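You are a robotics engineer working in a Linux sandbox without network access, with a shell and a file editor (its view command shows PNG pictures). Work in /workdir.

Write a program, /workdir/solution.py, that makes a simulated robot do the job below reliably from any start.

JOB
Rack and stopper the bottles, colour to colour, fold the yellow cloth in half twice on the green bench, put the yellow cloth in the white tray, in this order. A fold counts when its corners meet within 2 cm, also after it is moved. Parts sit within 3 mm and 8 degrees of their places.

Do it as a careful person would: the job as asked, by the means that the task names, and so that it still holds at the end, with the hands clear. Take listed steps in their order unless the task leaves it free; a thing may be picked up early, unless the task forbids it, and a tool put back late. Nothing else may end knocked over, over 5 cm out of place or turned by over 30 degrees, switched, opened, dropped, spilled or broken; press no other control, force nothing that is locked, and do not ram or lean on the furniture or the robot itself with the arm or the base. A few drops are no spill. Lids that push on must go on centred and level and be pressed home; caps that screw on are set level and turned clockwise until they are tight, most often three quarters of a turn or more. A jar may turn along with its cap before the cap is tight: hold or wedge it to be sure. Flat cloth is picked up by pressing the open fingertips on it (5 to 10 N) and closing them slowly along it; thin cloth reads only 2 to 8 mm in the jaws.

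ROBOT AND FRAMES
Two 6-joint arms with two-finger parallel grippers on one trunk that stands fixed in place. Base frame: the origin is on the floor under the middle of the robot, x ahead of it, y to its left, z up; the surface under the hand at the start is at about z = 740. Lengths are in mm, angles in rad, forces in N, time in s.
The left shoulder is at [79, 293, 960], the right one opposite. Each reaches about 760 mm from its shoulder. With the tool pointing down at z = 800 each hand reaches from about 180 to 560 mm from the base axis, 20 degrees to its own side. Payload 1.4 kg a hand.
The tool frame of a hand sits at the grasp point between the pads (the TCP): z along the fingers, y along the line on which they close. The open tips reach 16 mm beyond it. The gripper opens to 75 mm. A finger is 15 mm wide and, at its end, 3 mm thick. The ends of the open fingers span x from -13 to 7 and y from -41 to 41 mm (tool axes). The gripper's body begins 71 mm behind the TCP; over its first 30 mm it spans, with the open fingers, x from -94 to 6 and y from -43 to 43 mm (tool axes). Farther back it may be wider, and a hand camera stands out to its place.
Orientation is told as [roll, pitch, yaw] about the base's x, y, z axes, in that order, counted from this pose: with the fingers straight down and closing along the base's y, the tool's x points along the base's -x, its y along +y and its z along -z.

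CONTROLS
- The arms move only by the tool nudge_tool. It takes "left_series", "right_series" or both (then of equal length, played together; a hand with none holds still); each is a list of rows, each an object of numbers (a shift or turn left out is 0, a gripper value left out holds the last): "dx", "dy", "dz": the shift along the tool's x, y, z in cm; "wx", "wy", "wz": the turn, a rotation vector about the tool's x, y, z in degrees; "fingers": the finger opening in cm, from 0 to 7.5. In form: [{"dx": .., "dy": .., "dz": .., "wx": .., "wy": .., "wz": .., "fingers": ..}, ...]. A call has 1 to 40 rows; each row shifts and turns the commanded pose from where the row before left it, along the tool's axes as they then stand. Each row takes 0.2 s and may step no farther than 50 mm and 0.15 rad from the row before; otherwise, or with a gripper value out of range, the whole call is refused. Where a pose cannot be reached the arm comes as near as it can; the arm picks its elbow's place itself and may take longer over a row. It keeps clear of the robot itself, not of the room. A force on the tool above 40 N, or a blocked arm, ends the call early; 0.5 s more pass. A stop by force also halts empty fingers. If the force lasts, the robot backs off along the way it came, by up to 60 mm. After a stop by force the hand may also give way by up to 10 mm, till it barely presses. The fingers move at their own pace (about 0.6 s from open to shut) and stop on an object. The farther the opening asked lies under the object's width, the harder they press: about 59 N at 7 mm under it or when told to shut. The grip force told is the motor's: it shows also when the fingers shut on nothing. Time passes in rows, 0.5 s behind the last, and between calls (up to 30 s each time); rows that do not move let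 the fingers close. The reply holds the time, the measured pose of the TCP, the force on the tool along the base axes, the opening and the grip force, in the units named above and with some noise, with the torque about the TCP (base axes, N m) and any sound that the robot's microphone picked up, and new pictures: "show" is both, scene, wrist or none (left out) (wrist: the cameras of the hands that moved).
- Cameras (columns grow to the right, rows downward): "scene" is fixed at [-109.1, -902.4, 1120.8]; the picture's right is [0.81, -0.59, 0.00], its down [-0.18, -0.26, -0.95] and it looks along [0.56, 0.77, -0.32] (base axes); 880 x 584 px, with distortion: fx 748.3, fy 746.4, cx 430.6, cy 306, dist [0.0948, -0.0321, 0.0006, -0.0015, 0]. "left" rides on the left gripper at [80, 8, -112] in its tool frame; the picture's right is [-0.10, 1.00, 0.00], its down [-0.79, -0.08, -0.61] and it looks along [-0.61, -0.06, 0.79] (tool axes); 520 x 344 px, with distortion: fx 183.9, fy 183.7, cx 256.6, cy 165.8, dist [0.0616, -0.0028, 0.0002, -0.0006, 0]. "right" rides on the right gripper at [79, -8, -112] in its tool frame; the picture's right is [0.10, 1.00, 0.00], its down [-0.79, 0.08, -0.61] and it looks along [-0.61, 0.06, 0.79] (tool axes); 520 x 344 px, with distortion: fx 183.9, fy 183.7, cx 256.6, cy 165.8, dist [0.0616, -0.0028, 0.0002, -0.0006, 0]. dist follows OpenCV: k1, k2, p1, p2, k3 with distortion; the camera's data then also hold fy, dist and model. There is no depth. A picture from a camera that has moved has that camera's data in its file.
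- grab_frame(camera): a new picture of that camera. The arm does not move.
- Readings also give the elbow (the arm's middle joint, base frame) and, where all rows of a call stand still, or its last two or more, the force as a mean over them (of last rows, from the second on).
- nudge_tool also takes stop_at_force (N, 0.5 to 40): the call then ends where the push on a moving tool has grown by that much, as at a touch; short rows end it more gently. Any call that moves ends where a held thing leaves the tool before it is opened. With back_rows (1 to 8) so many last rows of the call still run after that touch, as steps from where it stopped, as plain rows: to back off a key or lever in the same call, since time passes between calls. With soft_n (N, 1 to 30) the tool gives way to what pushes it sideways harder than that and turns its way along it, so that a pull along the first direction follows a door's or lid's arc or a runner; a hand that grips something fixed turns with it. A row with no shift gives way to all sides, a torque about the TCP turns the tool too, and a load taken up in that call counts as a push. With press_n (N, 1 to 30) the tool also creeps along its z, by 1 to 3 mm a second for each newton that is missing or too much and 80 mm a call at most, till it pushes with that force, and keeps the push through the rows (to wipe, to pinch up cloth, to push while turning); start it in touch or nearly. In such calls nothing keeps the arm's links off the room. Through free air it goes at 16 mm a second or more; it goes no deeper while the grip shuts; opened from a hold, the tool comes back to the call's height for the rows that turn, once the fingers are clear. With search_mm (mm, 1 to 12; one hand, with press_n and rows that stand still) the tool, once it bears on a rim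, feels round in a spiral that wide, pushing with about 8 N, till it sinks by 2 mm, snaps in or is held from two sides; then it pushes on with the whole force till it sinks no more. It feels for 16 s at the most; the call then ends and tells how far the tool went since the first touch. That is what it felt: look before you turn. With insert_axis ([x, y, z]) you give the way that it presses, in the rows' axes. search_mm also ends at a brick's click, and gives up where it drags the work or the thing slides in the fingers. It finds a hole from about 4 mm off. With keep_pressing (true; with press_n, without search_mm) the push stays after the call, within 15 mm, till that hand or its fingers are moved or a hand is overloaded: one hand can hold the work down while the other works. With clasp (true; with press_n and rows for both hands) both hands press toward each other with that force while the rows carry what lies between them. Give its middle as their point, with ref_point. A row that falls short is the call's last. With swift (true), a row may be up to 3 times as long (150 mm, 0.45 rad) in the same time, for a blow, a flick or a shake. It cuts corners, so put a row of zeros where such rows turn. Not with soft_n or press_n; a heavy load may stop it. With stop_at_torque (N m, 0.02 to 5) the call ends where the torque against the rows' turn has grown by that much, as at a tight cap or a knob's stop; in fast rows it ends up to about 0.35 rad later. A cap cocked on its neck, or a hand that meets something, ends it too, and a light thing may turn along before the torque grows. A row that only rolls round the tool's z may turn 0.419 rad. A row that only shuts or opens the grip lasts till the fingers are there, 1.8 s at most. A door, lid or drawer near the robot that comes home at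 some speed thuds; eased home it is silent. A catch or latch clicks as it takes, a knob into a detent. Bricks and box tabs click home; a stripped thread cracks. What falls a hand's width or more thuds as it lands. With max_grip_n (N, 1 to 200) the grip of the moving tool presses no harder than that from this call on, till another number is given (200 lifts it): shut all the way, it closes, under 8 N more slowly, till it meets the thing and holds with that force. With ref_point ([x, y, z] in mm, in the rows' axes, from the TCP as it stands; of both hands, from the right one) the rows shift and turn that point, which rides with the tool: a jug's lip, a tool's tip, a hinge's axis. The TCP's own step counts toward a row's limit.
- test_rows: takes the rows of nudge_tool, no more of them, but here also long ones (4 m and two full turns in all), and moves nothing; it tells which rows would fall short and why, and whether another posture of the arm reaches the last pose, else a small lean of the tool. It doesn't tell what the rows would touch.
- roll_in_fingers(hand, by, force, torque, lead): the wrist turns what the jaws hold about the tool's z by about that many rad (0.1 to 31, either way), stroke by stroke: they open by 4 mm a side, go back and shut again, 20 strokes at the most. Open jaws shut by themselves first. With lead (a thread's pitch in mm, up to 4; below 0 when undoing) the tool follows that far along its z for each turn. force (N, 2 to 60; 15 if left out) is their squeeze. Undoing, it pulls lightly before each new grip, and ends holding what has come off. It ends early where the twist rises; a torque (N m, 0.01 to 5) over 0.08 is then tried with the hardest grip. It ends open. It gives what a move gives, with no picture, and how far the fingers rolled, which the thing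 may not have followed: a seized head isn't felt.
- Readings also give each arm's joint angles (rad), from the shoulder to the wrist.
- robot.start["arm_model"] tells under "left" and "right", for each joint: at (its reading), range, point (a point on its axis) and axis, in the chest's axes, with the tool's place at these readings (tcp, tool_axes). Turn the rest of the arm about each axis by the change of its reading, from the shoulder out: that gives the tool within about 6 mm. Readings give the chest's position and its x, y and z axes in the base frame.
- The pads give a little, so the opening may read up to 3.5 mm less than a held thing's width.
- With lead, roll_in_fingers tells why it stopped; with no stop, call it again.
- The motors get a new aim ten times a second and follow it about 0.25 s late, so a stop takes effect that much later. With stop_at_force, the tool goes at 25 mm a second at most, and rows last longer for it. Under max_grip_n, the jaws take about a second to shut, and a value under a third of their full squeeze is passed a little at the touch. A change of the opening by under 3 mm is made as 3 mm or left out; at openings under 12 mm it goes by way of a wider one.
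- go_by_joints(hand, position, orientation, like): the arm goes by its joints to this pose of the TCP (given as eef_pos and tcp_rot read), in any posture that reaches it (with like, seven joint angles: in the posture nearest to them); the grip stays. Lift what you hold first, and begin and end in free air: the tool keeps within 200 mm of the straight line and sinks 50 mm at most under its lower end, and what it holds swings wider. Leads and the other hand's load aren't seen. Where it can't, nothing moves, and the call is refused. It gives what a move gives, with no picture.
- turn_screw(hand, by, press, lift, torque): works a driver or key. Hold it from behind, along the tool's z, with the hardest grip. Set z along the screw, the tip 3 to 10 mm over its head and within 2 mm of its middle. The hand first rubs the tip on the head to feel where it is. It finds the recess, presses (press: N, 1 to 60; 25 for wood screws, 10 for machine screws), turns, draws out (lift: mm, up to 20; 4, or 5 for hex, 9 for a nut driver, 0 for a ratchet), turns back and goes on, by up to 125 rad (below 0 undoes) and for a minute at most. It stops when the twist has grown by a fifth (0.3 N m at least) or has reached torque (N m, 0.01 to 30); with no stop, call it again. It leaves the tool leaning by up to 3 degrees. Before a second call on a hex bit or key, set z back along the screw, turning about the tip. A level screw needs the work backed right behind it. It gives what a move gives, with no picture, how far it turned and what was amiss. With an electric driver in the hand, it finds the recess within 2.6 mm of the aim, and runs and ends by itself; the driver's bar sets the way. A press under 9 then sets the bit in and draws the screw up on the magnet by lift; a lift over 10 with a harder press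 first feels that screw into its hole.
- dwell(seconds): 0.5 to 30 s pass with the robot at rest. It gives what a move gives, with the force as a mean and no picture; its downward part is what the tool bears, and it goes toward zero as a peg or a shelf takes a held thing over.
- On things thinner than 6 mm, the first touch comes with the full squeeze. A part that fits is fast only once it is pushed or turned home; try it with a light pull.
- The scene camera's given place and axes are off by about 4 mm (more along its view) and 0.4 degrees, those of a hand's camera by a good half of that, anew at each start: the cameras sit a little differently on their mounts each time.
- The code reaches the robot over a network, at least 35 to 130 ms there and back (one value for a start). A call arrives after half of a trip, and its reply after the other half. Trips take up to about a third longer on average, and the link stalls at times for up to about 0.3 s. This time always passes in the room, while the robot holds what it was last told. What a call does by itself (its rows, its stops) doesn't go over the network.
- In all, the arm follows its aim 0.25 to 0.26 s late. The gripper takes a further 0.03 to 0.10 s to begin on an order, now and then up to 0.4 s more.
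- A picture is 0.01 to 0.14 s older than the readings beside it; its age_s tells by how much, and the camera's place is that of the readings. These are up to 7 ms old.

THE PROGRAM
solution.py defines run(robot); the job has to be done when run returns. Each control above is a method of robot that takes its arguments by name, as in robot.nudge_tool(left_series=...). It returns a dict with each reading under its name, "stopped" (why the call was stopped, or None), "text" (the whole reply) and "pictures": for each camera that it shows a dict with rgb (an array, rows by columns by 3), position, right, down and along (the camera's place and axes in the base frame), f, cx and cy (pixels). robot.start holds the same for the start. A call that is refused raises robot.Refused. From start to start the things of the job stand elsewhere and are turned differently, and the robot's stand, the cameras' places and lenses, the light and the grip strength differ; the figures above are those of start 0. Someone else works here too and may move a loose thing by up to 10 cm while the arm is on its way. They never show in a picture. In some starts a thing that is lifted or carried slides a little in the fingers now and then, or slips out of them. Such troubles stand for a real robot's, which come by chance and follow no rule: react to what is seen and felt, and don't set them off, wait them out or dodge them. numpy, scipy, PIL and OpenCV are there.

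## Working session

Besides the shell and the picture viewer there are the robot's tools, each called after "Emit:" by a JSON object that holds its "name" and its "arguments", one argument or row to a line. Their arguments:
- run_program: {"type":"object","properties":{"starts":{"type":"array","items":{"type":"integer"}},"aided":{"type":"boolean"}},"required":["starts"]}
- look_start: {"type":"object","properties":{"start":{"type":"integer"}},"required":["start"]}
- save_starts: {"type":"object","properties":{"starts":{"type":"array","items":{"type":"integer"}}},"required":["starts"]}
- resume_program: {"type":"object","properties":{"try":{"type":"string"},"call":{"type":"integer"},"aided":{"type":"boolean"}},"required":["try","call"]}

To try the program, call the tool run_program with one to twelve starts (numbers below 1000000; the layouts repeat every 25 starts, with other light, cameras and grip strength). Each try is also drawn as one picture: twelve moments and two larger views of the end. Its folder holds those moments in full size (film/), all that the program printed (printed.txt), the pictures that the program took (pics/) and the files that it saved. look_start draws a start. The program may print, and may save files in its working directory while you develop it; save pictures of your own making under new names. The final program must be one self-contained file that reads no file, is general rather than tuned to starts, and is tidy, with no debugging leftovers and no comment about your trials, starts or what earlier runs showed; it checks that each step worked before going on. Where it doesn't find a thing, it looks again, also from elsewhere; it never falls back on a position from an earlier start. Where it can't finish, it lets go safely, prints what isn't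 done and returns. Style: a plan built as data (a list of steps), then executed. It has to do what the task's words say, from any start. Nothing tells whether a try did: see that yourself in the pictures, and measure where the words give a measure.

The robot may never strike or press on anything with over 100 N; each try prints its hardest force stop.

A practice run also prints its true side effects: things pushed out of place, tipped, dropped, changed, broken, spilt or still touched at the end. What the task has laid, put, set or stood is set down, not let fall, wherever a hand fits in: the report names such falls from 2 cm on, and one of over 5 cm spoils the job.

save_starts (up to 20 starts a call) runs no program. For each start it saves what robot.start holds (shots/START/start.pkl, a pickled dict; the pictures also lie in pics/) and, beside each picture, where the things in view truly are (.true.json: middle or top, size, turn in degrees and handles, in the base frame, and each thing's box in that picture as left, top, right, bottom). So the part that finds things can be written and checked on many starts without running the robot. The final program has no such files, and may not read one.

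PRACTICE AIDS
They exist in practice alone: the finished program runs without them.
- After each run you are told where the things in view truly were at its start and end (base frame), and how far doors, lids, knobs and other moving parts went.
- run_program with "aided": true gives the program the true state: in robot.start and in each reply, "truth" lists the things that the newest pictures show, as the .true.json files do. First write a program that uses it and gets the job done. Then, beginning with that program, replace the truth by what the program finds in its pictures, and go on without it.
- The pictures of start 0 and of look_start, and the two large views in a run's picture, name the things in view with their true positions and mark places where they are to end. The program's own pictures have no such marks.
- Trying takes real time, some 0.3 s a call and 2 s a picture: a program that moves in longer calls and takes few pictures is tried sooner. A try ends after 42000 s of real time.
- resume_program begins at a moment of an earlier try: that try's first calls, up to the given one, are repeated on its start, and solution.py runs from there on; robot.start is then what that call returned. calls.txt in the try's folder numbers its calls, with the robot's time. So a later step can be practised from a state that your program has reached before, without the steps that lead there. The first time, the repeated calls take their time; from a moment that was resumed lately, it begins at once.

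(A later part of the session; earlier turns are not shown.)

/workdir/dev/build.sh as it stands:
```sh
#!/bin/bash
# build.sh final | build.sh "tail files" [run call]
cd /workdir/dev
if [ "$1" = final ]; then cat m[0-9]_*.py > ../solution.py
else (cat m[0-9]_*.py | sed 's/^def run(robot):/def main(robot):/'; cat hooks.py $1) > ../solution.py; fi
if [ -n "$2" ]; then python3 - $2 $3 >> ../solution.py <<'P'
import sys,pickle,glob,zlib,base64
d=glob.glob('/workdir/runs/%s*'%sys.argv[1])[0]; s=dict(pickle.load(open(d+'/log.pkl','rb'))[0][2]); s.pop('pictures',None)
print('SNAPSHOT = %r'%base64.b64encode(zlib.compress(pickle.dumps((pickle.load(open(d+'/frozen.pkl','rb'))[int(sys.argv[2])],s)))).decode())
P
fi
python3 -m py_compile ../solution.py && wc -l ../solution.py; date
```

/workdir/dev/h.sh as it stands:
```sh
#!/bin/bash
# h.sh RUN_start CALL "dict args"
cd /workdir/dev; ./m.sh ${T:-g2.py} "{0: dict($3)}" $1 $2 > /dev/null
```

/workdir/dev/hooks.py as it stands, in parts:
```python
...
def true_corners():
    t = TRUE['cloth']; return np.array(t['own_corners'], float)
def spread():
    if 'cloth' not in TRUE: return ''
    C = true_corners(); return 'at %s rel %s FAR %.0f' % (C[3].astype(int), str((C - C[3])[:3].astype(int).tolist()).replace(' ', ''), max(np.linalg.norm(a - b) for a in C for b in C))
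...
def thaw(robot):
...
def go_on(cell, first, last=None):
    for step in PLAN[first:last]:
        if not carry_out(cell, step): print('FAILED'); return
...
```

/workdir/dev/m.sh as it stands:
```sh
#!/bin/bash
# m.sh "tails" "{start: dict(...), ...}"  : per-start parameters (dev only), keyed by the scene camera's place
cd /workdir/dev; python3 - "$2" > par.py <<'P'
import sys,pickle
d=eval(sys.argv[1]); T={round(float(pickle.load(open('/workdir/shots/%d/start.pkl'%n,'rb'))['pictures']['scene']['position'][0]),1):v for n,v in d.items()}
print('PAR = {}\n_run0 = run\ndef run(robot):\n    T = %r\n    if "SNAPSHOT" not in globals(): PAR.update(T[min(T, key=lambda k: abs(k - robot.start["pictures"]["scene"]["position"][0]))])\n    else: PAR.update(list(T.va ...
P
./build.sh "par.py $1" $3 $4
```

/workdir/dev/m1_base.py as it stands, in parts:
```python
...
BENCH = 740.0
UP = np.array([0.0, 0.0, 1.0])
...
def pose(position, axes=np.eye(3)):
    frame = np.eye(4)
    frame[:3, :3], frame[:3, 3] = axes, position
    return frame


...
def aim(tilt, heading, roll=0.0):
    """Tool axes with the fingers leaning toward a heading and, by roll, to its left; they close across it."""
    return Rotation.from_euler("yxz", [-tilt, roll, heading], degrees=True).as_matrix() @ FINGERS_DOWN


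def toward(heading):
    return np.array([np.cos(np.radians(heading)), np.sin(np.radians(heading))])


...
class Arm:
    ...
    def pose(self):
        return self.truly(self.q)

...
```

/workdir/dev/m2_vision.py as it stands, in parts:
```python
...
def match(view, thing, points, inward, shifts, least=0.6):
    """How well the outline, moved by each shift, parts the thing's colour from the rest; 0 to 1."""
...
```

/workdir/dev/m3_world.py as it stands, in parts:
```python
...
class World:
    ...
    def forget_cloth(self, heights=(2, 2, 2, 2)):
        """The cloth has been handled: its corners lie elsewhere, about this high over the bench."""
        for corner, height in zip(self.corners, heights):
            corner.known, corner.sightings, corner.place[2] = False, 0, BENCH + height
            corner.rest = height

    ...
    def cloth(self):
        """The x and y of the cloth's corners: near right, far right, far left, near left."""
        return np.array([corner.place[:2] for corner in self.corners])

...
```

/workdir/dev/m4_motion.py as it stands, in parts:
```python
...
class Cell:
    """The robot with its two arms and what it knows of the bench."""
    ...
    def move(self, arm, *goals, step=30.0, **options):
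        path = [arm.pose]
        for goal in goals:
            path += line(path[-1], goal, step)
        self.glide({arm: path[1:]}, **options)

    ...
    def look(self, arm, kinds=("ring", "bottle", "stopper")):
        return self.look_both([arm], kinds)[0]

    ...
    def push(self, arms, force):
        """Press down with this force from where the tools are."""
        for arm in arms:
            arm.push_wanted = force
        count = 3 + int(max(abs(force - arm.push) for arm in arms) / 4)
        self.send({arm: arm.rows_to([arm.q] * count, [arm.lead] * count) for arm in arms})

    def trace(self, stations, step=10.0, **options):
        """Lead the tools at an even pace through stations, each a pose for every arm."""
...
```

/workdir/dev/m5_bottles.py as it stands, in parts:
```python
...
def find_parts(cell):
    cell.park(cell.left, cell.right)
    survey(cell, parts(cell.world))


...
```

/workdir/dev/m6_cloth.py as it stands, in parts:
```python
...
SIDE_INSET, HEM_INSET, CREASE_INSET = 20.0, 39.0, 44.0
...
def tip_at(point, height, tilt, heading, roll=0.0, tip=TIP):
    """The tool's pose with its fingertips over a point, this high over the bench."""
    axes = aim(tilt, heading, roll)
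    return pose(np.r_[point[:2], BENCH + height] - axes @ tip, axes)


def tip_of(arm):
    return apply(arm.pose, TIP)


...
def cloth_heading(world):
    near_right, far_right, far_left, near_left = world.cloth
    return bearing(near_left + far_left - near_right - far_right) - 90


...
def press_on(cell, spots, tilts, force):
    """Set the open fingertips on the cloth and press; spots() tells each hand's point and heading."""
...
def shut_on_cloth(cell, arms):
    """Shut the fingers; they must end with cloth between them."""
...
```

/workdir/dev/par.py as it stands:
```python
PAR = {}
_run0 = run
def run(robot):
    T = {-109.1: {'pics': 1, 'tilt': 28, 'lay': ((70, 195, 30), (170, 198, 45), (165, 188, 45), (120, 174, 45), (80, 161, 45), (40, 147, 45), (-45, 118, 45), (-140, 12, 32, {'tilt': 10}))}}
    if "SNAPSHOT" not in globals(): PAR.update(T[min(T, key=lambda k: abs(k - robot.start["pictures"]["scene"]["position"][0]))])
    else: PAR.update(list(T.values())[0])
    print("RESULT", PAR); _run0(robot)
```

View /workdir/pics/a.png

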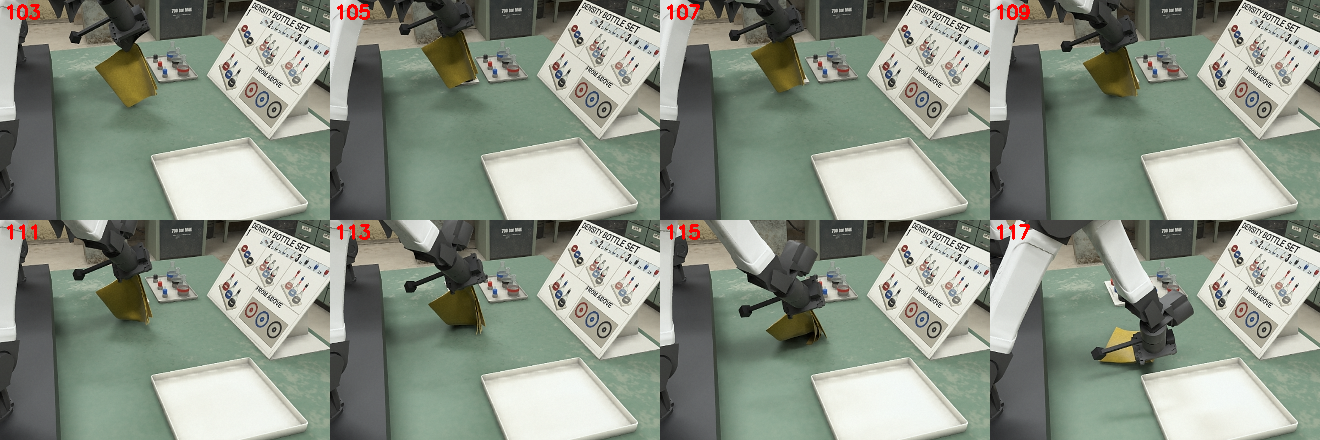

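```bash
cd /workdir/dev; T=g3.py ./h.sh 058_start7 71 "tilt=22,yaw=30,lay=((70,195,30),(170,198,45),(165,188,45),(120,174,45),(80,161,45),(40,147,45),(-45,118,45),(-140,12,32,dict(tilt=10,yaw=15)))"
```

```text
(no output)
```

Emit:
{"name": "resume_program", "arguments": {
  "try": "058_start7",
  "call": 71,
  "aided": true
}}

```text
start 7: the program ran to its end; ended at 157 s after 13 calls; force stops 0; side effects: bottle cloth is still touched; picture: runs/078_start7/film.png
truly, at the start (base frame, mm): bottle rack middle [440.0, 360.0, 753.0], turned -90.0 degrees; red density bottle middle [622.0, 281.0, 783.0], turned -92.0 degrees; red stopper middle [554.0, 355.0, 765.0], turned -92.0 degrees; blue density bottle middle [626.0, 425.0, 783.0], turned -92.0 degrees; blue stopper middle [552.0, 284.0, 765.0], turned -92.0 degrees; black density bottle middle [624.0, 353.0, 783.0], turned -92.0 degrees; black stopper middle [556.0, 427.0, 765.0], turned -92.0 degrees; yellow cloth middle [514.0, 40.0, 741.0], its own corners [[367.0, -126.0, 741.0], [664.0, -129.0, 742.0], [662.0, 210.0, 741.0], [364.0, 206.0, 746.0]], 100% lying open; green bench top [520.0, 40.0, 740.0], turned -90.0 degrees; cloth tray top [510.0, -290.0, 744.0], turned -90.0 degrees; white tray middle [510.0, -290.0, 752.0], turned -90.0 degrees
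truly, at the end (base frame, mm): bottle rack middle [440.0, 360.0, 753.0], turned -90.0 degrees; red density bottle middle [622.0, 281.0, 783.0], turned -92.0 degrees; red stopper middle [554.0, 355.0, 765.0], turned -92.0 degrees; blue density bottle middle [626.0, 425.0, 783.0], turned -92.0 degrees; blue stopper middle [552.0, 284.0, 765.0], turned -92.0 degrees; black density bottle middle [624.0, 353.0, 783.0], turned -92.0 degrees; black stopper middle [556.0, 427.0, 765.0], turned -92.0 degrees; yellow cloth middle [379.0, -20.0, 745.0], its own corners [[475.0, 30.0, 743.0], [479.0, 27.0, 741.0], [465.0, 33.0, 746.0], [465.0, 37.0, 744.0]], 27% lying open; cloth tray top [510.0, -290.0, 744.0], turned -90.0 degrees; white tray middle [510.0, -290.0, 752.0], turned -90.0 degrees; bottle tray middle [594.0, 354.0, 748.0], turned -92.0 degrees; density bottle leaflet middle [801.0, 39.0, 873.0], turned -90.0 degrees
```

```bash
cd /workdir; d=$(ls -d runs/* | tail -1); grep "RESULT [wS]\|Error\|Trouble\|TROUBLE" $d/printed.txt | cut -c8-170; cd dev;  T=g3.py ./h.sh 058_start0 66 "tilt=22,yaw=30,lay=((70,195,30),(170,198,45),(165,188,45),(120,174,45),(80,161,45),(40,147,45),(-45,118,45),(-140,12,32,dict(tilt=10,yaw=15)))"
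```

```text
way [382.  37. 769.] [[55,-143,1],[55,-144,4],[78,126,3],[78,130,1]] 5.1
way [383.  58. 863.] [[111,-37,15],[111,-41,19],[111,18,20],[110,17,10]] 5.1
way [382. 109. 936.] [[106,1,78],[111,-8,83],[94,13,82],[94,8,70]] 5.0
way [382. 209. 940.] [[96,-13,71],[101,-25,76],[88,1,80],[84,-2,65]] 4.8
way [382. 204. 925.] [[93,-14,55],[98,-24,59],[85,0,64],[81,-5,49]] 4.8
way [382. 156. 912.] [[91,-10,40],[92,-20,43],[83,3,50],[81,-2,36]] 4.8
way [384. 118. 903.] [[89,-9,32],[89,-20,34],[82,5,42],[80,0,28]] 4.8
way [383.  80. 888.] [[94,10,19],[98,5,20],[83,13,27],[85,15,14]] 4.8
way [381.  -6. 858.] [[95,48,2],[99,43,1],[84,49,8],[86,56,3]] 4.8
way [383. -99. 751.] [[92,129,3],[96,126,1],[82,132,6],[82,136,4]] 5.0
SUM None top 16,26 low 16,24 w5.4 | [[10,-7,-1],[14,-10,-3],[0,-4,2]] FAR 17
```

Emit:
{"name": "resume_program", "arguments": {
  "try": "058_start0",
  "call": 66,
  "aided": true
}}

```text
start 0: the program ran to its end; ended at 145 s after 13 calls; force stops 0; side effects: bottle cloth is still touched; picture: runs/079_start0/film.png
truly, at the start (base frame, mm): bottle rack middle [440.0, 160.0, 753.0], turned -90.0 degrees; red density bottle middle [638.0, 95.0, 783.0], turned -90.0 degrees; red stopper middle [569.0, 167.0, 765.0], turned -90.0 degrees; blue density bottle middle [639.0, 239.0, 783.0], turned -90.0 degrees; blue stopper middle [568.0, 95.0, 765.0], turned -90.0 degrees; black density bottle middle [639.0, 167.0, 783.0], turned -90.0 degrees; black stopper middle [569.0, 239.0, 765.0], turned -90.0 degrees; yellow cloth middle [514.0, -160.0, 741.0], its own corners [[367.0, -326.0, 741.0], [664.0, -329.0, 742.0], [662.0, 10.0, 741.0], [364.0, 6.0, 746.0]], 100% lying open; green bench top [520.0, -160.0, 740.0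], turned -90.0 degrees; cloth tray top [510.0, -490.0, 744.0], turned -90.0 degrees; bottle tray middle [609.0, 167.0, 748.0], turned -90.0 degrees; white tray middle [510.0, -490.0, 752.0], turned -90.0 degrees; density bottle leaflet middle [785.0, -198.0, 873.0], turned -95.0 degrees
truly, at the end (base frame, mm): bottle rack middle [440.0, 160.0, 753.0], turned -90.0 degrees; red density bottle middle [638.0, 95.0, 783.0], turned -90.0 degrees; red stopper middle [569.0, 167.0, 765.0], turned -90.0 degrees; blue density bottle middle [639.0, 239.0, 783.0], turned -90.0 degrees; blue stopper middle [568.0, 95.0, 765.0], turned -90.0 degrees; black density bottle middle [639.0, 167.0, 783.0], turned -90.0 degrees; black stopper middle [569.0, 239.0, 765.0], turned -90.0 degrees; yellow cloth middle [363.0, -225.0, 747.0], its own corners [[433.0, -149.0, 741.0], [457.0, -170.0, 741.0], [438.0, -150.0, 743.0], [436.0, -152.0, 742.0]], 27% lying open; cloth tray top [510.0, -490.0, 744.0], turned -90.0 degrees; white tray middle [510.0, -490.0, 752.0], turned -90.0 degrees; density bottle leaflet middle [785.0, -198.0, 873.0], turned -95.0 degrees
```

```bash
cd /workdir; d=$(ls -d runs/* | tail -1); grep "RESULT [wS]\|Error\|Trouble\|TROUBLE" $d/printed.txt | cut -c8-170
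```

```text
way [ 388. -160.  768.] [[43,-143,1],[52,-143,4],[50,147,3],[47,147,1]] 3.8
way [ 388. -142.  860.] [[68,-59,1],[75,-56,3],[81,59,2],[77,59,1]] 3.8
way [387. -92. 933.] [[55,43,46],[62,38,49],[70,42,59],[47,42,45]] 3.6
way [389.   8. 938.] [[56,41,50],[65,34,51],[70,35,64],[43,42,48]] 3.6
way [387.   5. 927.] [[55,37,38],[64,29,40],[69,31,53],[42,40,37]] 3.6
way [389. -40. 912.] [[54,41,25],[63,36,27],[68,38,40],[41,43,23]] 3.6
way [389. -81. 902.] [[60,28,15],[65,20,15],[64,31,27],[45,33,13]] 3.6
way [ 389. -122.  887.] [[52,30,1],[58,-7,2],[58,34,12],[52,30,4]] 3.6
way [ 390. -206.  858.] [[47,83,1],[71,61,1],[52,82,3],[50,80,2]] 3.6
way [ 389. -298.  754.] [[44,149,1],[68,128,1],[49,148,3],[47,146,2]] 3.6
SUM None top 10,22 low 11,21 w3.8 | [[-3,3,-1],[21,-18,-1],[2,2,1]] FAR 32
```

```bash
cd /workdir/dev; cat > c3.py <<'E'
def crel(arm): return (true_corners() - tip_of(arm) * [1, 1, 0] - UP * BENCH).round().astype(int)
def js(a): return str(np.asarray(a).tolist()).replace(' ', '')
def lay_variants(cell, variants):
    arm = cell.right; point = tip_of(arm)[:2]
    cell.trace([{arm: tip_at(point, 30, 10, 0)}, {arm: tip_at(point + [0, 20], 120, 10, 0, 10)}], step=9)
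    x = crel(arm)[:, 0].mean(); print('RESULT TENT %.0f w%.1f' % (x, arm.width))
    for name, v in variants:
        tilt = v['tilt'] if 'tilt' in v else float(np.clip(10 + (v['x'] - x) / 1.5, 5, 40)); yaw = v.get('yaw', 0); roll = v.get('roll', 45)
        try:
            cell.trace([{arm: tip_at(point + [0, y], h, tilt, yaw, r)} for y, h, r in ((70, 198, min(30, roll)), (170, 198, roll), (165, 188, roll))], step=12)
            hang = crel(arm)
            cell.trace([{arm: tip_at(point + [0, -45], v.get('low', 118), tilt, yaw, roll)}, {arm: tip_at(point + [0, -140], 12, 10, yaw / 2, min(roll, 32))}], step=v.get('step', 9))
            print('RESULT VAR %s t%.0f hang %s w%.1f %s' % (name, tilt, js(hang[1:3]), arm.width, spread().split('rel ')[1]))
            cell.trace([{arm: tip_at(point + [0, -45], 130, 15, yaw / 2, 25)}], step=12)
        except Trouble as t: print('RESULT VAR', name, t)
def main(robot):
    cell = Cell(robot); find_parts(cell); go_on(cell, 7, 9); world, arm = cell.world, cell.right
    cell.move(cell.left, pose([230, 480, BENCH + 200], aim(10, 30)))
    globals()['PINCH_OPENING'] = PAR.get('open', 42)
    press_on(cell, lambda: {arm: (world.cloth[1:3].mean(0) - PAR.get('hem', HEM_INSET) * toward(cloth_heading(world)), cloth_heading(world))}, {arm: 10}, 7)
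    print('RESULT inset', (true_corners()[:, :2] - tip_of(arm)[:2]).round().tolist()); true0 = true_corners(); before = world.cloth
    world.forget_cloth((5, 3, 3, 5)); shut_on_cloth(cell, [arm]); cell.look(arm, ["corner"])
    print("RESULT pinch 2", (world.cloth - before)[1:3].round(1).tolist(), arm.width, 10, 'true', (true_corners() - true0)[:, :2].round().astype(int).tolist())
    cell.push([arm], 0)
    if arm.width > 2.5: lay_variants(cell, VARIANTS)
VARIANTS = [('A', dict(x=86, yaw=15)), ('B', dict(x=98, yaw=30)), ('C', dict(x=86, yaw=8, roll=25)), ('D', dict(x=86, yaw=15, step=40)), ('E', dict(tilt=10, step=40))]
E
cat > v3.sh <<'E'
#!/bin/bash
for d in $(ls -d /workdir/runs/$1_* | sort -t t -k3 -n); do /workdir/dev/c.sh "$(basename $d)/../$(basename $d)" 2>/dev/null; done
E
cat > v3.py <<'E'
import sys,glob,re,subprocess
lines={l.split(' ')[0].split('/')[1]:l for l in subprocess.run(['/workdir/dev/c.sh',sys.argv[1]],capture_output=True,text=True).stdout.split('\n') if l}
for s,l in lines.items():
    t=open('/workdir/runs/%s_start%s/printed.txt'%(sys.argv[1],s)).read()
    print(l,*re.findall(r'RESULT (TENT \d+)',t))
    o=[]
    for m in re.finditer(r'RESULT VAR (.*)',t):
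        k=re.match(r'(\w+) t(\S+) hang \[\[(\S+?)\],\[(\S+?)\]\] w(\S+) (\S+) FAR (\d+)',m[1])
        if k:
            v=eval(k[6]); o.append('%s t%s (%s) d%d,%d F%s'%(k[1],k[2],k[3],v[1][0]-v[0][0],v[1][1]-v[0][1],k[7]))
        else: o.append(m[1][:40])
    print('    ',' | '.join(o))
E
./m.sh c3.py "{s: dict(open=42 if s % 2 == 0 else 46) for s in range(15)}"
```

```text
1859 ../solution.py
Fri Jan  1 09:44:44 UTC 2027
```

Emit:
{"name": "run_program", "arguments": {
  "starts": [0,1,2,3,4,5,7,9,11,12,13,14],
  "aided": true
}}

```text
start 0: the program ran to its end; ended at 205 s after 88 calls; force stops 0; side effects: bottle cloth is still touched; picture: runs/080_start0/film.png
truly, at the start (base frame, mm): bottle rack middle [440.0, 160.0, 753.0], turned -90.0 degrees; red density bottle middle [638.0, 95.0, 783.0], turned -90.0 degrees; red stopper middle [569.0, 167.0, 765.0], turned -90.0 degrees; blue density bottle middle [639.0, 239.0, 783.0], turned -90.0 degrees; blue stopper middle [568.0, 95.0, 765.0], turned -90.0 degrees; black density bottle middle [639.0, 167.0, 783.0], turned -90.0 degrees; black stopper middle [569.0, 239.0, 765.0], turned -90.0 degrees; yellow cloth middle [514.0, -160.0, 741.0], its own corners [[367.0, -326.0, 741.0], [664.0, -329.0, 742.0], [662.0, 10.0, 741.0], [364.0, 6.0, 746.0]], 100% lying open; green bench top [520.0, -160.0, 740.0], turned -90.0 degrees; cloth tray top [510.0, -490.0, 744.0], turned -90.0 degrees; bottle tray middle [609.0, 167.0, 748.0], turned -90.0 degrees; white tray middle [510.0, -490.0, 752.0], turned -90.0 degrees; density bottle leaflet middle [785.0, -198.0, 873.0], turned -95.0 degrees
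truly, at the end (base frame, mm): bottle rack middle [440.0, 160.0, 753.0], turned -90.0 degrees; red density bottle middle [638.0, 95.0, 783.0], turned -90.0 degrees; red stopper middle [569.0, 167.0, 765.0], turned -90.0 degrees; blue density bottle middle [639.0, 239.0, 783.0], turned -90.0 degrees; blue stopper middle [568.0, 95.0, 765.0], turned -90.0 degrees; black density bottle middle [639.0, 167.0, 783.0], turned -90.0 degrees; black stopper middle [569.0, 239.0, 765.0], turned -90.0 degrees; yellow cloth middle [379.0, -190.0, 793.0], its own corners [[468.0, -169.0, 741.0], [412.0, -202.0, 749.0], [473.0, -168.0, 746.0], [470.0, -167.0, 742.0]], 13% lying open; green bench top [520.0, -160.0, 740.0], turned -90.0 degrees; cloth tray top [510.0, -490.0, 744.0], turned -90.0 degrees; white tray middle [510.0, -490.0, 752.0], turned -90.0 degrees; density bottle leaflet middle [785.0, -198.0, 873.0], turned -95.0 degrees

start 1: the program ran to its end; ended at 223 s after 100 calls; force stops 0; side effects: bottle cloth is still touched; picture: runs/080_start1/film.png
truly, at the start (base frame, mm): bottle rack middle [440.0, 310.0, 753.0], turned -90.0 degrees; red density bottle middle [626.0, 237.0, 783.0], turned -90.0 degrees; red stopper middle [556.0, 309.0, 765.0], turned -90.0 degrees; blue density bottle middle [626.0, 381.0, 783.0], turned -90.0 degrees; blue stopper middle [556.0, 237.0, 765.0], turned -90.0 degrees; black density bottle middle [626.0, 309.0, 783.0], turned -90.0 degrees; black stopper middle [556.0, 381.0, 765.0], turned -90.0 degrees; yellow cloth middle [514.0, -10.0, 741.0], its own corners [[367.0, -176.0, 741.0], [664.0, -179.0, 742.0], [662.0, 160.0, 741.0], [364.0, 156.0, 746.0]], 100% lying open; green bench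 top [520.0, -10.0, 740.0], turned -90.0 degrees; cloth tray top [510.0, -340.0, 744.0], turned -90.0 degrees; white tray middle [510.0, -340.0, 752.0], turned -90.0 degrees
truly, at the end (base frame, mm): bottle rack middle [440.0, 310.0, 753.0], turned -90.0 degrees; red density bottle middle [626.0, 237.0, 783.0], turned -90.0 degrees; red stopper middle [556.0, 309.0, 765.0], turned -90.0 degrees; blue density bottle middle [626.0, 381.0, 783.0], turned -90.0 degrees; blue stopper middle [556.0, 237.0, 765.0], turned -90.0 degrees; black density bottle middle [626.0, 309.0, 783.0], turned -90.0 degrees; black stopper middle [556.0, 381.0, 765.0], turned -90.0 degrees; yellow cloth middle [382.0, -39.0, 795.0], its own corners [[468.0, -16.0, 741.0], [438.0, -43.0, 741.0], [477.0, -17.0, 748.0], [472.0, -15.0, 741.0]], 13% lying open; green bench top [520.0, -10.0, 740.0], turned -90.0 degrees; cloth tray top [510.0, -340.0, 744.0], turned -90.0 degrees; white tray middle [510.0, -340.0, 752.0], turned -90.0 degrees; density bottle leaflet middle [784.0, -37.0, 873.0], turned -91.0 degrees; bottle tray middle [596.0, 309.0, 748.0], turned -90.0 degrees

start 2: the program ran to its end; ended at 216 s after 94 calls; force stops 0; side effects: bottle cloth is still touched; picture: runs/080_start2/film.png
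truly, at the start (base frame, mm): bottle rack middle [440.0, 260.0, 753.0], turned -90.0 degrees; red density bottle middle [637.0, 177.0, 783.0], turned -90.0 degrees; red stopper middle [568.0, 249.0, 765.0], turned -90.0 degrees; blue density bottle middle [638.0, 321.0, 783.0], turned -90.0 degrees; blue stopper middle [567.0, 177.0, 765.0], turned -90.0 degrees; black density bottle middle [638.0, 249.0, 783.0], turned -90.0 degrees; black stopper middle [568.0, 321.0, 765.0], turned -90.0 degrees; yellow cloth middle [514.0, -60.0, 741.0], its own corners [[367.0, -226.0, 741.0], [664.0, -229.0, 742.0], [662.0, 110.0, 741.0], [364.0, 106.0, 746.0]], 100% lying open; green bench top [520.0, -60.0, 740.0], turned -90.0 degrees; cloth tray top [510.0, -390.0, 744.0], turned -90.0 degrees; white tray middle [510.0, -390.0, 752.0], turned -90.0 degrees
truly, at the end (base frame, mm): bottle rack middle [440.0, 260.0, 753.0], turned -90.0 degrees; red density bottle middle [637.0, 177.0, 783.0], turned -90.0 degrees; red stopper middle [568.0, 249.0, 765.0], turned -90.0 degrees; blue density bottle middle [638.0, 321.0, 783.0], turned -90.0 degrees; blue stopper middle [567.0, 177.0, 765.0], turned -90.0 degrees; black density bottle middle [638.0, 249.0, 783.0], turned -90.0 degrees; black stopper middle [568.0, 321.0, 765.0], turned -90.0 degrees; yellow cloth middle [385.0, -90.0, 794.0], its own corners [[474.0, -66.0, 742.0], [460.0, -81.0, 741.0], [474.0, -61.0, 745.0], [472.0, -63.0, 741.0]], 13% lying open; green bench top [520.0, -60.0, 740.0], turned -90.0 degrees; cloth tray top [510.0, -390.0, 744.0], turned -90.0 degrees; white tray middle [510.0, -390.0, 752.0], turned -90.0 degrees; density bottle leaflet middle [793.0, -115.0, 873.0], turned -89.0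 degrees; bottle tray middle [608.0, 249.0, 748.0], turned -90.0 degrees

start 3: the program ran to its end; ended at 212 s after 92 calls; force stops 0; side effects: bottle cloth is still touched; picture: runs/080_start3/film.png
truly, at the start (base frame, mm): bottle rack middle [440.0, 210.0, 753.0], turned -90.0 degrees; red density bottle middle [641.0, 131.0, 783.0], turned -86.0 degrees; red stopper middle [566.0, 198.0, 765.0], turned -86.0 degrees; blue density bottle middle [631.0, 275.0, 783.0], turned -86.0 degrees; blue stopper middle [571.0, 126.0, 765.0], turned -86.0 degrees; black density bottle middle [636.0, 203.0, 783.0], turned -86.0 degrees; black stopper middle [561.0, 270.0, 765.0], turned -86.0 degrees; yellow cloth middle [514.0, -110.0, 741.0], its own corners [[367.0, -276.0, 741.0], [664.0, -279.0, 742.0], [662.0, 60.0, 741.0], [364.0, 56.0, 746.0]], 100% lying open; green bench top [520.0, -110.0, 740.0], turned -90.0 degrees; cloth tray top [510.0, -440.0, 744.0], turned -90.0 degrees
truly, at the end (base frame, mm): bottle rack middle [440.0, 210.0, 753.0], turned -90.0 degrees; red density bottle middle [641.0, 131.0, 783.0], turned -86.0 degrees; red stopper middle [566.0, 198.0, 765.0], turned -86.0 degrees; blue density bottle middle [631.0, 275.0, 783.0], turned -86.0 degrees; blue stopper middle [571.0, 126.0, 765.0], turned -86.0 degrees; black density bottle middle [636.0, 203.0, 783.0], turned -86.0 degrees; black stopper middle [561.0, 270.0, 765.0], turned -86.0 degrees; yellow cloth middle [377.0, -137.0, 797.0], its own corners [[460.0, -109.0, 742.0], [434.0, -138.0, 741.0], [470.0, -108.0, 747.0], [467.0, -110.0, 742.0]], 13% lying open; green bench top [520.0, -110.0, 740.0], turned -90.0 degrees; cloth tray top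 [510.0, -440.0, 744.0], turned -90.0 degrees; white tray middle [510.0, -440.0, 752.0], turned -90.0 degrees; density bottle leaflet middle [805.0, -110.0, 873.0], turned -90.0 degrees; bottle tray middle [606.0, 201.0, 748.0], turned -86.0 degrees

start 4: the program ran to its end; ended at 207 s after 92 calls; force stops 0; side effects: bottle cloth is still touched; picture: runs/080_start4/film.png
truly, at the start (base frame, mm): bottle rack middle [440.0, 260.0, 753.0], turned -90.0 degrees; red density bottle middle [624.0, 176.0, 783.0], turned -89.0 degrees; red stopper middle [553.0, 247.0, 765.0], turned -89.0 degrees; blue density bottle middle [622.0, 320.0, 783.0], turned -89.0 degrees; blue stopper middle [554.0, 175.0, 765.0], turned -89.0 degrees; black density bottle middle [623.0, 248.0, 783.0], turned -89.0 degrees; black stopper middle [552.0, 319.0, 765.0], turned -89.0 degrees; yellow cloth middle [514.0, -60.0, 741.0], its own corners [[367.0, -226.0, 741.0], [664.0, -229.0, 742.0], [662.0, 110.0, 741.0], [364.0, 106.0, 746.0]], 100% lying open; green bench top [520.0, -60.0, 740.0], turned -90.0 degrees; cloth tray top [510.0, -390.0, 744.0], turned -90.0 degrees
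truly, at the end (base frame, mm): bottle rack middle [440.0, 260.0, 753.0], turned -90.0 degrees; red density bottle middle [624.0, 176.0, 783.0], turned -89.0 degrees; red stopper middle [553.0, 247.0, 765.0], turned -89.0 degrees; blue density bottle middle [622.0, 320.0, 783.0], turned -89.0 degrees; blue stopper middle [554.0, 175.0, 765.0], turned -89.0 degrees; black density bottle middle [623.0, 248.0, 783.0], turned -89.0 degrees; black stopper middle [552.0, 319.0, 765.0], turned -89.0 degrees; yellow cloth middle [380.0, -87.0, 795.0], its own corners [[465.0, -63.0, 742.0], [452.0, -79.0, 741.0], [472.0, -60.0, 745.0], [470.0, -62.0, 741.0]], 13% lying open; green bench top [520.0, -60.0, 740.0], turned -90.0 degrees; cloth tray top [510.0, -390.0, 744.0], turned -90.0 degrees; white tray middle [510.0, -390.0, 752.0], turned -90.0 degrees; density bottle leaflet middle [788.0, -33.0, 873.0], turned -89.0 degrees; bottle tray middle [593.0, 247.0, 748.0], turned -89.0 degrees

start 5: the program ran to its end; ended at 182 s after 82 calls; force stops 0; side effects: bottle cloth is still touched; picture: runs/080_start5/film.png
truly, at the start (base frame, mm): bottle rack middle [440.0, 360.0, 753.0], turned -90.0 degrees; red density bottle middle [620.0, 288.0, 783.0], turned -90.0 degrees; red stopper middle [550.0, 360.0, 765.0], turned -90.0 degrees; blue density bottle middle [620.0, 432.0, 783.0], turned -90.0 degrees; blue stopper middle [550.0, 288.0, 765.0], turned -90.0 degrees; black density bottle middle [620.0, 360.0, 783.0], turned -90.0 degrees; black stopper middle [550.0, 432.0, 765.0], turned -90.0 degrees; yellow cloth middle [514.0, 40.0, 741.0], its own corners [[367.0, -126.0, 741.0], [664.0, -129.0, 742.0], [662.0, 210.0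, 741.0], [364.0, 206.0, 746.0]], 100% lying open; green bench top [520.0, 40.0, 740.0], turned -90.0 degrees; cloth tray top [510.0, -290.0, 744.0], turned -90.0 degrees; white tray middle [510.0, -290.0, 752.0], turned -90.0 degrees
truly, at the end (base frame, mm): bottle rack middle [440.0, 360.0, 753.0], turned -90.0 degrees; red density bottle middle [620.0, 288.0, 783.0], turned -90.0 degrees; red stopper middle [550.0, 360.0, 765.0], turned -90.0 degrees; blue density bottle middle [620.0, 432.0, 783.0], turned -90.0 degrees; blue stopper middle [550.0, 288.0, 765.0], turned -90.0 degrees; black density bottle middle [620.0, 360.0, 783.0], turned -90.0 degrees; black stopper middle [550.0, 432.0, 765.0], turned -90.0 degrees; yellow cloth middle [383.0, 9.0, 795.0], its own corners [[469.0, 29.0, 742.0], [471.0, 24.0, 741.0], [479.0, 29.0, 748.0], [476.0, 28.0, 743.0]], 13% lying open; green bench top [520.0, 40.0, 740.0], turned -90.0 degrees; white tray middle [510.0, -290.0, 752.0], turned -90.0 degrees; density bottle leaflet middle [784.0, -31.0, 873.0], turned -89.0 degrees; bottle tray middle [590.0, 360.0, 748.0], turned -90.0 degrees

start 7: the program ran to its end; ended at 195 s after 90 calls; force stops 0; side effects: bottle cloth is still touched; picture: runs/080_start7/film.png
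truly, at the start (base frame, mm): bottle rack middle [440.0, 360.0, 753.0], turned -90.0 degrees; red density bottle middle [622.0, 281.0, 783.0], turned -92.0 degrees; red stopper middle [554.0, 355.0, 765.0], turned -92.0 degrees; blue density bottle middle [626.0, 425.0, 783.0], turned -92.0 degrees; blue stopper middle [552.0, 284.0, 765.0], turned -92.0 degrees; black density bottle middle [624.0, 353.0, 783.0], turned -92.0 degrees; black stopper middle [556.0, 427.0, 765.0], turned -92.0 degrees; yellow cloth middle [514.0, 40.0, 741.0], its own corners [[367.0, -126.0, 741.0], [664.0, -129.0, 742.0], [662.0, 210.0, 741.0], [364.0, 206.0, 746.0]], 100% lying open; green bench top [520.0, 40.0, 740.0], turned -90.0 degrees; cloth tray top [510.0, -290.0, 744.0], turned -90.0 degrees; white tray middle [510.0, -290.0, 752.0], turned -90.0 degrees
truly, at the end (base frame, mm): bottle rack middle [440.0, 360.0, 753.0], turned -90.0 degrees; red density bottle middle [622.0, 281.0, 783.0], turned -92.0 degrees; red stopper middle [554.0, 355.0, 765.0], turned -92.0 degrees; blue density bottle middle [626.0, 425.0, 783.0], turned -92.0 degrees; blue stopper middle [552.0, 284.0, 765.0], turned -92.0 degrees; black density bottle middle [624.0, 353.0, 783.0], turned -92.0 degrees; black stopper middle [556.0, 427.0, 765.0], turned -92.0 degrees; yellow cloth middle [377.0, 10.0, 796.0], its own corners [[463.0, 32.0, 742.0], [450.0, 17.0, 741.0], [468.0, 36.0, 745.0], [466.0, 34.0, 742.0]], 13% lying open; green bench top [520.0, 40.0, 740.0], turned -90.0 degrees; cloth tray top [510.0, -290.0, 744.0], turned -90.0 degrees; white tray middle [510.0, -290.0, 752.0], turned -90.0 degrees; density bottle leaflet middle [801.0, 39.0, 873.0], turned -90.0 degrees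; bottle tray middle [594.0, 354.0, 748.0], turned -92.0 degrees

start 9: the program ran to its end; ended at 203 s after 88 calls; force stops 0; side effects: bottle cloth is still touched; picture: runs/080_start9/film.png
truly, at the start (base frame, mm): bottle rack middle [440.0, 310.0, 753.0], turned -90.0 degrees; red density bottle middle [639.0, 221.0, 783.0], turned -87.0 degrees; red stopper middle [565.0, 289.0, 765.0], turned -87.0 degrees; blue density bottle middle [631.0, 365.0, 783.0], turned -87.0 degrees; blue stopper middle [569.0, 217.0, 765.0], turned -87.0 degrees; black density bottle middle [635.0, 293.0, 783.0], turned -87.0 degrees; black stopper middle [561.0, 361.0, 765.0], turned -87.0 degrees; yellow cloth middle [514.0, -10.0, 741.0], its own corners [[367.0, -176.0, 741.0], [664.0, -179.0, 742.0], [662.0, 160.0, 741.0], [364.0, 156.0, 746.0]], 100% lying open; green bench top [520.0, -10.0, 740.0], turned -90.0 degrees; cloth tray top [510.0, -340.0, 744.0], turned -90.0 degrees
truly, at the end (base frame, mm): bottle rack middle [440.0, 310.0, 753.0], turned -90.0 degrees; red density bottle middle [639.0, 221.0, 783.0], turned -87.0 degrees; red stopper middle [565.0, 289.0, 765.0], turned -87.0 degrees; blue density bottle middle [631.0, 365.0, 783.0], turned -87.0 degrees; blue stopper middle [569.0, 217.0, 765.0], turned -87.0 degrees; black density bottle middle [635.0, 293.0, 783.0], turned -87.0 degrees; black stopper middle [561.0, 361.0, 765.0], turned -87.0 degrees; yellow cloth middle [379.0, -37.0, 796.0], its own corners [[465.0, -14.0, 742.0], [466.0, -18.0, 741.0], [470.0, -15.0, 753.0], [467.0, -14.0, 743.0]], 12% lying open; green bench top [520.0, -10.0, 740.0], turned -90.0 degrees; cloth tray top [510.0, -340.0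, 744.0], turned -90.0 degrees; white tray middle [510.0, -340.0, 752.0], turned -90.0 degrees; density bottle leaflet middle [805.0, -10.0, 873.0], turned -90.0 degrees; bottle tray middle [605.0, 291.0, 748.0], turned -87.0 degrees

start 11: the program ran to its end; ended at 208 s after 88 calls; force stops 0; side effects: bottle cloth is still touched; picture: runs/080_start11/film.png
truly, at the start (base frame, mm): bottle rack middle [440.0, 260.0, 753.0], turned -90.0 degrees; red density bottle middle [630.0, 167.0, 783.0], turned -89.0 degrees; red stopper middle [559.0, 238.0, 765.0], turned -89.0 degrees; blue density bottle middle [627.0, 311.0, 783.0], turned -89.0 degrees; blue stopper middle [560.0, 166.0, 765.0], turned -89.0 degrees; black density bottle middle [629.0, 239.0, 783.0], turned -89.0 degrees; black stopper middle [557.0, 310.0, 765.0], turned -89.0 degrees; yellow cloth middle [514.0, -60.0, 741.0], its own corners [[367.0, -226.0, 741.0], [664.0, -229.0, 742.0], [662.0, 110.0, 741.0], [364.0, 106.0, 746.0]], 100% lying open; green bench top [520.0, -60.0, 740.0], turned -90.0 degrees; cloth tray top [510.0, -390.0, 744.0], turned -90.0 degrees
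truly, at the end (base frame, mm): bottle rack middle [440.0, 260.0, 753.0], turned -90.0 degrees; red density bottle middle [630.0, 167.0, 783.0], turned -89.0 degrees; red stopper middle [559.0, 238.0, 765.0], turned -89.0 degrees; blue density bottle middle [627.0, 311.0, 783.0], turned -89.0 degrees; blue stopper middle [560.0, 166.0, 765.0], turned -89.0 degrees; black density bottle middle [629.0, 239.0, 783.0], turned -89.0 degrees; black stopper middle [557.0, 310.0, 765.0], turned -89.0 degrees; yellow cloth middle [378.0, -87.0, 794.0], its own corners [[463.0, -59.0, 741.0], [412.0, -98.0, 743.0], [471.0, -60.0, 745.0], [469.0, -60.0, 742.0]], 14% lying open; green bench top [520.0, -60.0, 740.0], turned -90.0 degrees; cloth tray top [510.0, -390.0, 744.0], turned -90.0 degrees; white tray middle [510.0, -390.0, 752.0], turned -90.0 degrees; density bottle leaflet middle [798.0, -60.0, 873.0], turned -91.0 degrees; bottle tray middle [599.0, 238.0, 748.0], turned -89.0 degrees

start 12: the program ran to its end; ended at 207 s after 94 calls; force stops 0; side effects: bottle cloth is still touched; picture: runs/080_start12/film.png
truly, at the start (base frame, mm): bottle rack middle [440.0, 260.0, 753.0], turned -90.0 degrees; red density bottle middle [644.0, 195.0, 783.0], turned -89.0 degrees; red stopper middle [573.0, 266.0, 765.0], turned -89.0 degrees; blue density bottle middle [642.0, 339.0, 783.0], turned -89.0 degrees; blue stopper middle [574.0, 194.0, 765.0], turned -89.0 degrees; black density bottle middle [643.0, 267.0, 783.0], turned -89.0 degrees; black stopper middle [572.0, 338.0, 765.0], turned -89.0 degrees; yellow cloth middle [514.0, -60.0, 741.0], its own corners [[367.0, -226.0, 741.0], [664.0, -229.0, 742.0], [662.0, 110.0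, 741.0], [364.0, 106.0, 746.0]], 100% lying open; green bench top [520.0, -60.0, 740.0], turned -90.0 degrees; cloth tray top [510.0, -390.0, 744.0], turned -90.0 degrees
truly, at the end (base frame, mm): bottle rack middle [440.0, 260.0, 753.0], turned -90.0 degrees; red density bottle middle [644.0, 195.0, 783.0], turned -89.0 degrees; red stopper middle [573.0, 266.0, 765.0], turned -89.0 degrees; blue density bottle middle [642.0, 339.0, 783.0], turned -89.0 degrees; blue stopper middle [574.0, 194.0, 765.0], turned -89.0 degrees; black density bottle middle [643.0, 267.0, 783.0], turned -89.0 degrees; black stopper middle [572.0, 338.0, 765.0], turned -89.0 degrees; yellow cloth middle [383.0, -87.0, 796.0], its own corners [[472.0, -68.0, 742.0], [459.0, -84.0, 741.0], [474.0, -64.0, 746.0], [472.0, -65.0, 741.0]], 13% lying open; green bench top [520.0, -60.0, 740.0], turned -90.0 degrees; cloth tray top [510.0, -390.0, 744.0], turned -90.0 degrees; white tray middle [510.0, -390.0, 752.0], turned -90.0 degrees; density bottle leaflet middle [791.0, -77.0, 873.0], turned -89.0 degrees

start 13: the program ran to its end; ended at 214 s after 94 calls; force stops 0; side effects: bottle cloth is still touched; picture: runs/080_start13/film.png
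truly, at the start (base frame, mm): bottle rack middle [440.0, 260.0, 753.0], turned -90.0 degrees; red density bottle middle [637.0, 188.0, 783.0], turned -92.0 degrees; red stopper middle [570.0, 263.0, 765.0], turned -92.0 degrees; blue density bottle middle [643.0, 332.0, 783.0], turned -92.0 degrees; blue stopper middle [567.0, 191.0, 765.0], turned -92.0 degrees; black density bottle middle [640.0, 260.0, 783.0], turned -92.0 degrees; black stopper middle [573.0, 335.0, 765.0], turned -92.0 degrees; yellow cloth middle [514.0, -60.0, 741.0], its own corners [[367.0, -226.0, 741.0], [664.0, -229.0, 742.0], [662.0, 110.0, 741.0], [364.0, 106.0, 746.0]], 100% lying open; green bench top [520.0, -60.0, 740.0], turned -90.0 degrees; cloth tray top [510.0, -390.0, 744.0], turned -90.0 degrees
truly, at the end (base frame, mm): bottle rack middle [440.0, 260.0, 753.0], turned -90.0 degrees; red density bottle middle [637.0, 188.0, 783.0], turned -92.0 degrees; red stopper middle [570.0, 263.0, 765.0], turned -92.0 degrees; blue density bottle middle [643.0, 332.0, 783.0], turned -92.0 degrees; blue stopper middle [567.0, 191.0, 765.0], turned -92.0 degrees; black density bottle middle [640.0, 260.0, 783.0], turned -92.0 degrees; black stopper middle [573.0, 335.0, 765.0], turned -92.0 degrees; yellow cloth middle [378.0, -86.0, 792.0], its own corners [[463.0, -57.0, 741.0], [432.0, -91.0, 741.0], [476.0, -65.0, 750.0], [474.0, -67.0, 745.0]], 14% lying open; green bench top [520.0, -60.0, 740.0], turned -90.0 degrees; cloth tray top [510.0, -390.0, 744.0], turned -90.0 degrees; white tray middle [510.0, -390.0, 752.0], turned -90.0 degrees; density bottle leaflet middle [805.0, -60.0, 873.0], turned -90.0 degrees

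start 14: the program ran to its end; ended at 232 s after 100 calls; force stops 0; side effects: bottle cloth is still touched; picture: runs/080_start14/film.png
truly, at the start (base frame, mm): bottle rack middle [440.0, 160.0, 753.0], turned -90.0 degrees; red density bottle middle [626.0, 81.0, 783.0], turned -91.0 degrees; red stopper middle [557.0, 154.0, 765.0], turned -91.0 degrees; blue density bottle middle [627.0, 225.0, 783.0], turned -91.0 degrees; blue stopper middle [556.0, 82.0, 765.0], turned -91.0 degrees; black density bottle middle [627.0, 153.0, 783.0], turned -91.0 degrees; black stopper middle [557.0, 226.0, 765.0], turned -91.0 degrees; yellow cloth middle [514.0, -160.0, 741.0], its own corners [[367.0, -326.0, 741.0], [664.0, -329.0, 742.0], [662.0, 10.0, 741.0], [364.0, 6.0, 746.0]], 100% lying open; green bench top [520.0, -160.0, 740.0], turned -90.0 degrees; cloth tray top [510.0, -490.0, 744.0], turned -90.0 degrees
truly, at the end (base frame, mm): bottle rack middle [440.0, 160.0, 753.0], turned -90.0 degrees; red density bottle middle [626.0, 81.0, 783.0], turned -91.0 degrees; red stopper middle [557.0, 154.0, 765.0], turned -91.0 degrees; blue density bottle middle [627.0, 225.0, 783.0], turned -91.0 degrees; blue stopper middle [556.0, 82.0, 765.0], turned -91.0 degrees; black density bottle middle [627.0, 153.0, 783.0], turned -91.0 degrees; black stopper middle [557.0, 226.0, 765.0], turned -91.0 degrees; yellow cloth middle [374.0, -185.0, 796.0], its own corners [[460.0, -163.0, 741.0], [447.0, -179.0, 741.0], [468.0, -162.0, 746.0], [466.0, -162.0, 741.0]], 13% lying open; green bench top [520.0, -160.0, 740.0], turned -90.0 degrees; cloth tray top [510.0, -490.0, 744.0], turned -90.0 degrees; white tray middle [510.0, -490.0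, 752.0], turned -90.0 degrees; density bottle leaflet middle [796.0, -161.0, 873.0], turned -89.0 degrees; bottle tray middle [597.0, 153.0, 748.0], turned -91.0 degrees
```

```bash
cd /workdir/dev; python3 v3.py 080
```

```text
080/0 | {open:42} | f1 R6,-2 L3,1 | in35,4 | p 9,20/9,22 w3.6 TENT 69
     A t21 (78,-7,47) d5,-2 F5 | B t29 (85,-8,49) d11,-19 F25 | C t21 (90,-15,58) d1,-2 F11 | D t21 (80,-11,47) d1,-1 F7 | E t10 (64,-1,38) d-59,-35 F72
080/1 | {open:46} | f1 R4,-3 L3,-1 | in37,4 | p 8,22/8,22 w3.6 TENT 73
     A t18 (76,-15,42) d4,-3 F7 | B t26 (88,-10,53) d2,-2 F11 | C t18 (88,-20,48) d1,-2 F11 | D t18 (78,-12,46) d1,-2 F7 | E t10 (69,-9,41) d-39,-26 F52
080/2 | {open:42} | f1 R6,-2 L2,0 | in36,2 | p 10,22/11,24 w4.3 TENT 76
     A t17 (77,-2,42) d7,-3 F8 | B t25 (85,-3,46) d12,-17 F24 | C t17 (88,-5,49) d3,-3 F11 | D t17 (78,-6,44) d2,-3 F9 | E t10 (66,-25,40) d-18,-13 F25
080/3 | {open:46} | f1 R6,-3 L4,0 | in35,2 | p 10,21/10,23 w3.2 TENT 67
     A t22 (79,-9,48) d6,-3 F7 | B t30 (90,-9,53) d4,-2 F9 | C t22 (90,-14,57) d3,-2 F11 | D t22 (81,-9,49) d2,-2 F7 | E t10 (63,0,37) d-35,-27 F51
080/4 | {open:42} | f1 R6,-2 L2,1 | in36,1 | p 8,20/9,22 w3.1 TENT 68
     A t22 (79,-14,48) d7,-2 F11 | B t30 (87,-12,54) d6,-3 F9 | C t22 (84,-29,58) d3,-3 F14 | D t22 (76,-19,50) d3,-3 F10 | E t10 (65,-8,44) d-18,-14 F29
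080/5 | {open:46} | f1 R5,-2 L2,1 | in36,2 | p 11,22/12,24 w3.6 TENT 68
     A t22 (79,-12,44) d5,-2 F7 | B t30 (89,-15,54) d3,-2 F9 | C the right arm cannot reach [389. 201.  | D t22 (78,-16,46) d2,-2 F6 | E t10 (61,-7,36) d2,-4 F11
080/7 | {open:46} | f1 R7,-3 L3,0 | in36,3 | p 11,21/11,22 w3.4 TENT 68
     A t22 (81,-17,49) d8,-3 F10 | B t30 (87,-18,54) d6,-3 F12 | C the right arm cannot reach [386. 191.  | D t22 (82,-16,54) d3,-3 F11 | E t10 (63,-17,37) d-17,-13 F27
080/9 | {open:46} | f1 R6,-2 L2,1 | in37,4 | p 8,21/8,22 w3.1 TENT 69
     A t22 (90,-9,57) d7,-2 F10 | B t30 (94,22,62) d3,-1 F22 | C t22 (90,-17,54) d2,0 F18 | D t22 (81,-12,50) d5,-18 F21 | E t10 (72,14,51) d2,-3 F8
080/11 | {open:46} | f1 R5,-2 L3,1 | in36,2 | p 10,21/10,22 w5.6 TENT 66
     A t24 (81,-14,47) d5,-3 F9 | B t32 (91,-13,52) d6,-5 F11 | C t24 (90,-24,57) d1,-2 F12 | D t24 (81,-12,46) d1,-1 F4 | E t10 (61,-9,39) d-58,-37 F75
080/12 | {open:42} | f1 R4,-3 L4,-1 | in36,2 | p 9,20/10,22 w3.3 TENT 69
     A t22 (79,-11,47) d5,-4 F10 | B t30 (90,-7,53) d4,-3 F11 | C t22 (87,-24,56) d2,-4 F13 | D t22 (82,-13,47) d2,-3 F12 | E t10 (72,-2,44) d-18,-14 F26
080/13 | {open:46} | f1 R8,-1 L2,1 | in32,0 | p 10,21/10,22 w4.3 TENT 69
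     A t21 (75,-7,49) d7,-4 F19 | B t29 (75,-17,53) d15,-16 F22 | C t21 (84,-20,54) d7,-7 F13 | D t21 (70,-19,53) d10,-23 F25 | E t10 (60,-7,44) d-37,-32 F53
080/14 | {open:42} | f1 R5,-3 L5,-1 | in35,4 | p 9,21/10,22 w4.6 TENT 70
     A t21 (80,-11,49) d6,-2 F8 | B t29 (89,-10,54) d5,-3 F8 | C t21 (90,-22,60) d3,-3 F12 | D t21 (82,-10,48) d-16,-13 F23 | E t10 (48,-5,44) d-17,-16 F29
```

```bash
cd /workdir/dev
cat > g4.py <<'E'
def main(robot):
    cell = thaw(robot); world, arm = cell.world, cell.right
    cell.world.forget_cloth((5, 3, 3, 5)); shut_on_cloth(cell, [arm]); cell.push([arm], 0)
    lay_variants(cell, [('%s_%s_%s' % v, dict(tilt=v[0], yaw=v[1], roll=v[2])) for v in PAR['v']])
E
V="v=[(22,10,38),(26,10,38),(22,0,38),(22,15,45),(18,10,38),(30,10,38),(14,10,38)]"; T="c3.py g4.py" ./h.sh 058_start0 66 "$V"
```

```text
Traceback (most recent call last):
  File "<stdin>", line 2, in <module>
  File "<string>", line 1, in <module>
NameError: name 'g4' is not defined
Traceback (most recent call last):
  File "<stdin>", line 2, in <module>
IndexError: list index out of range
```

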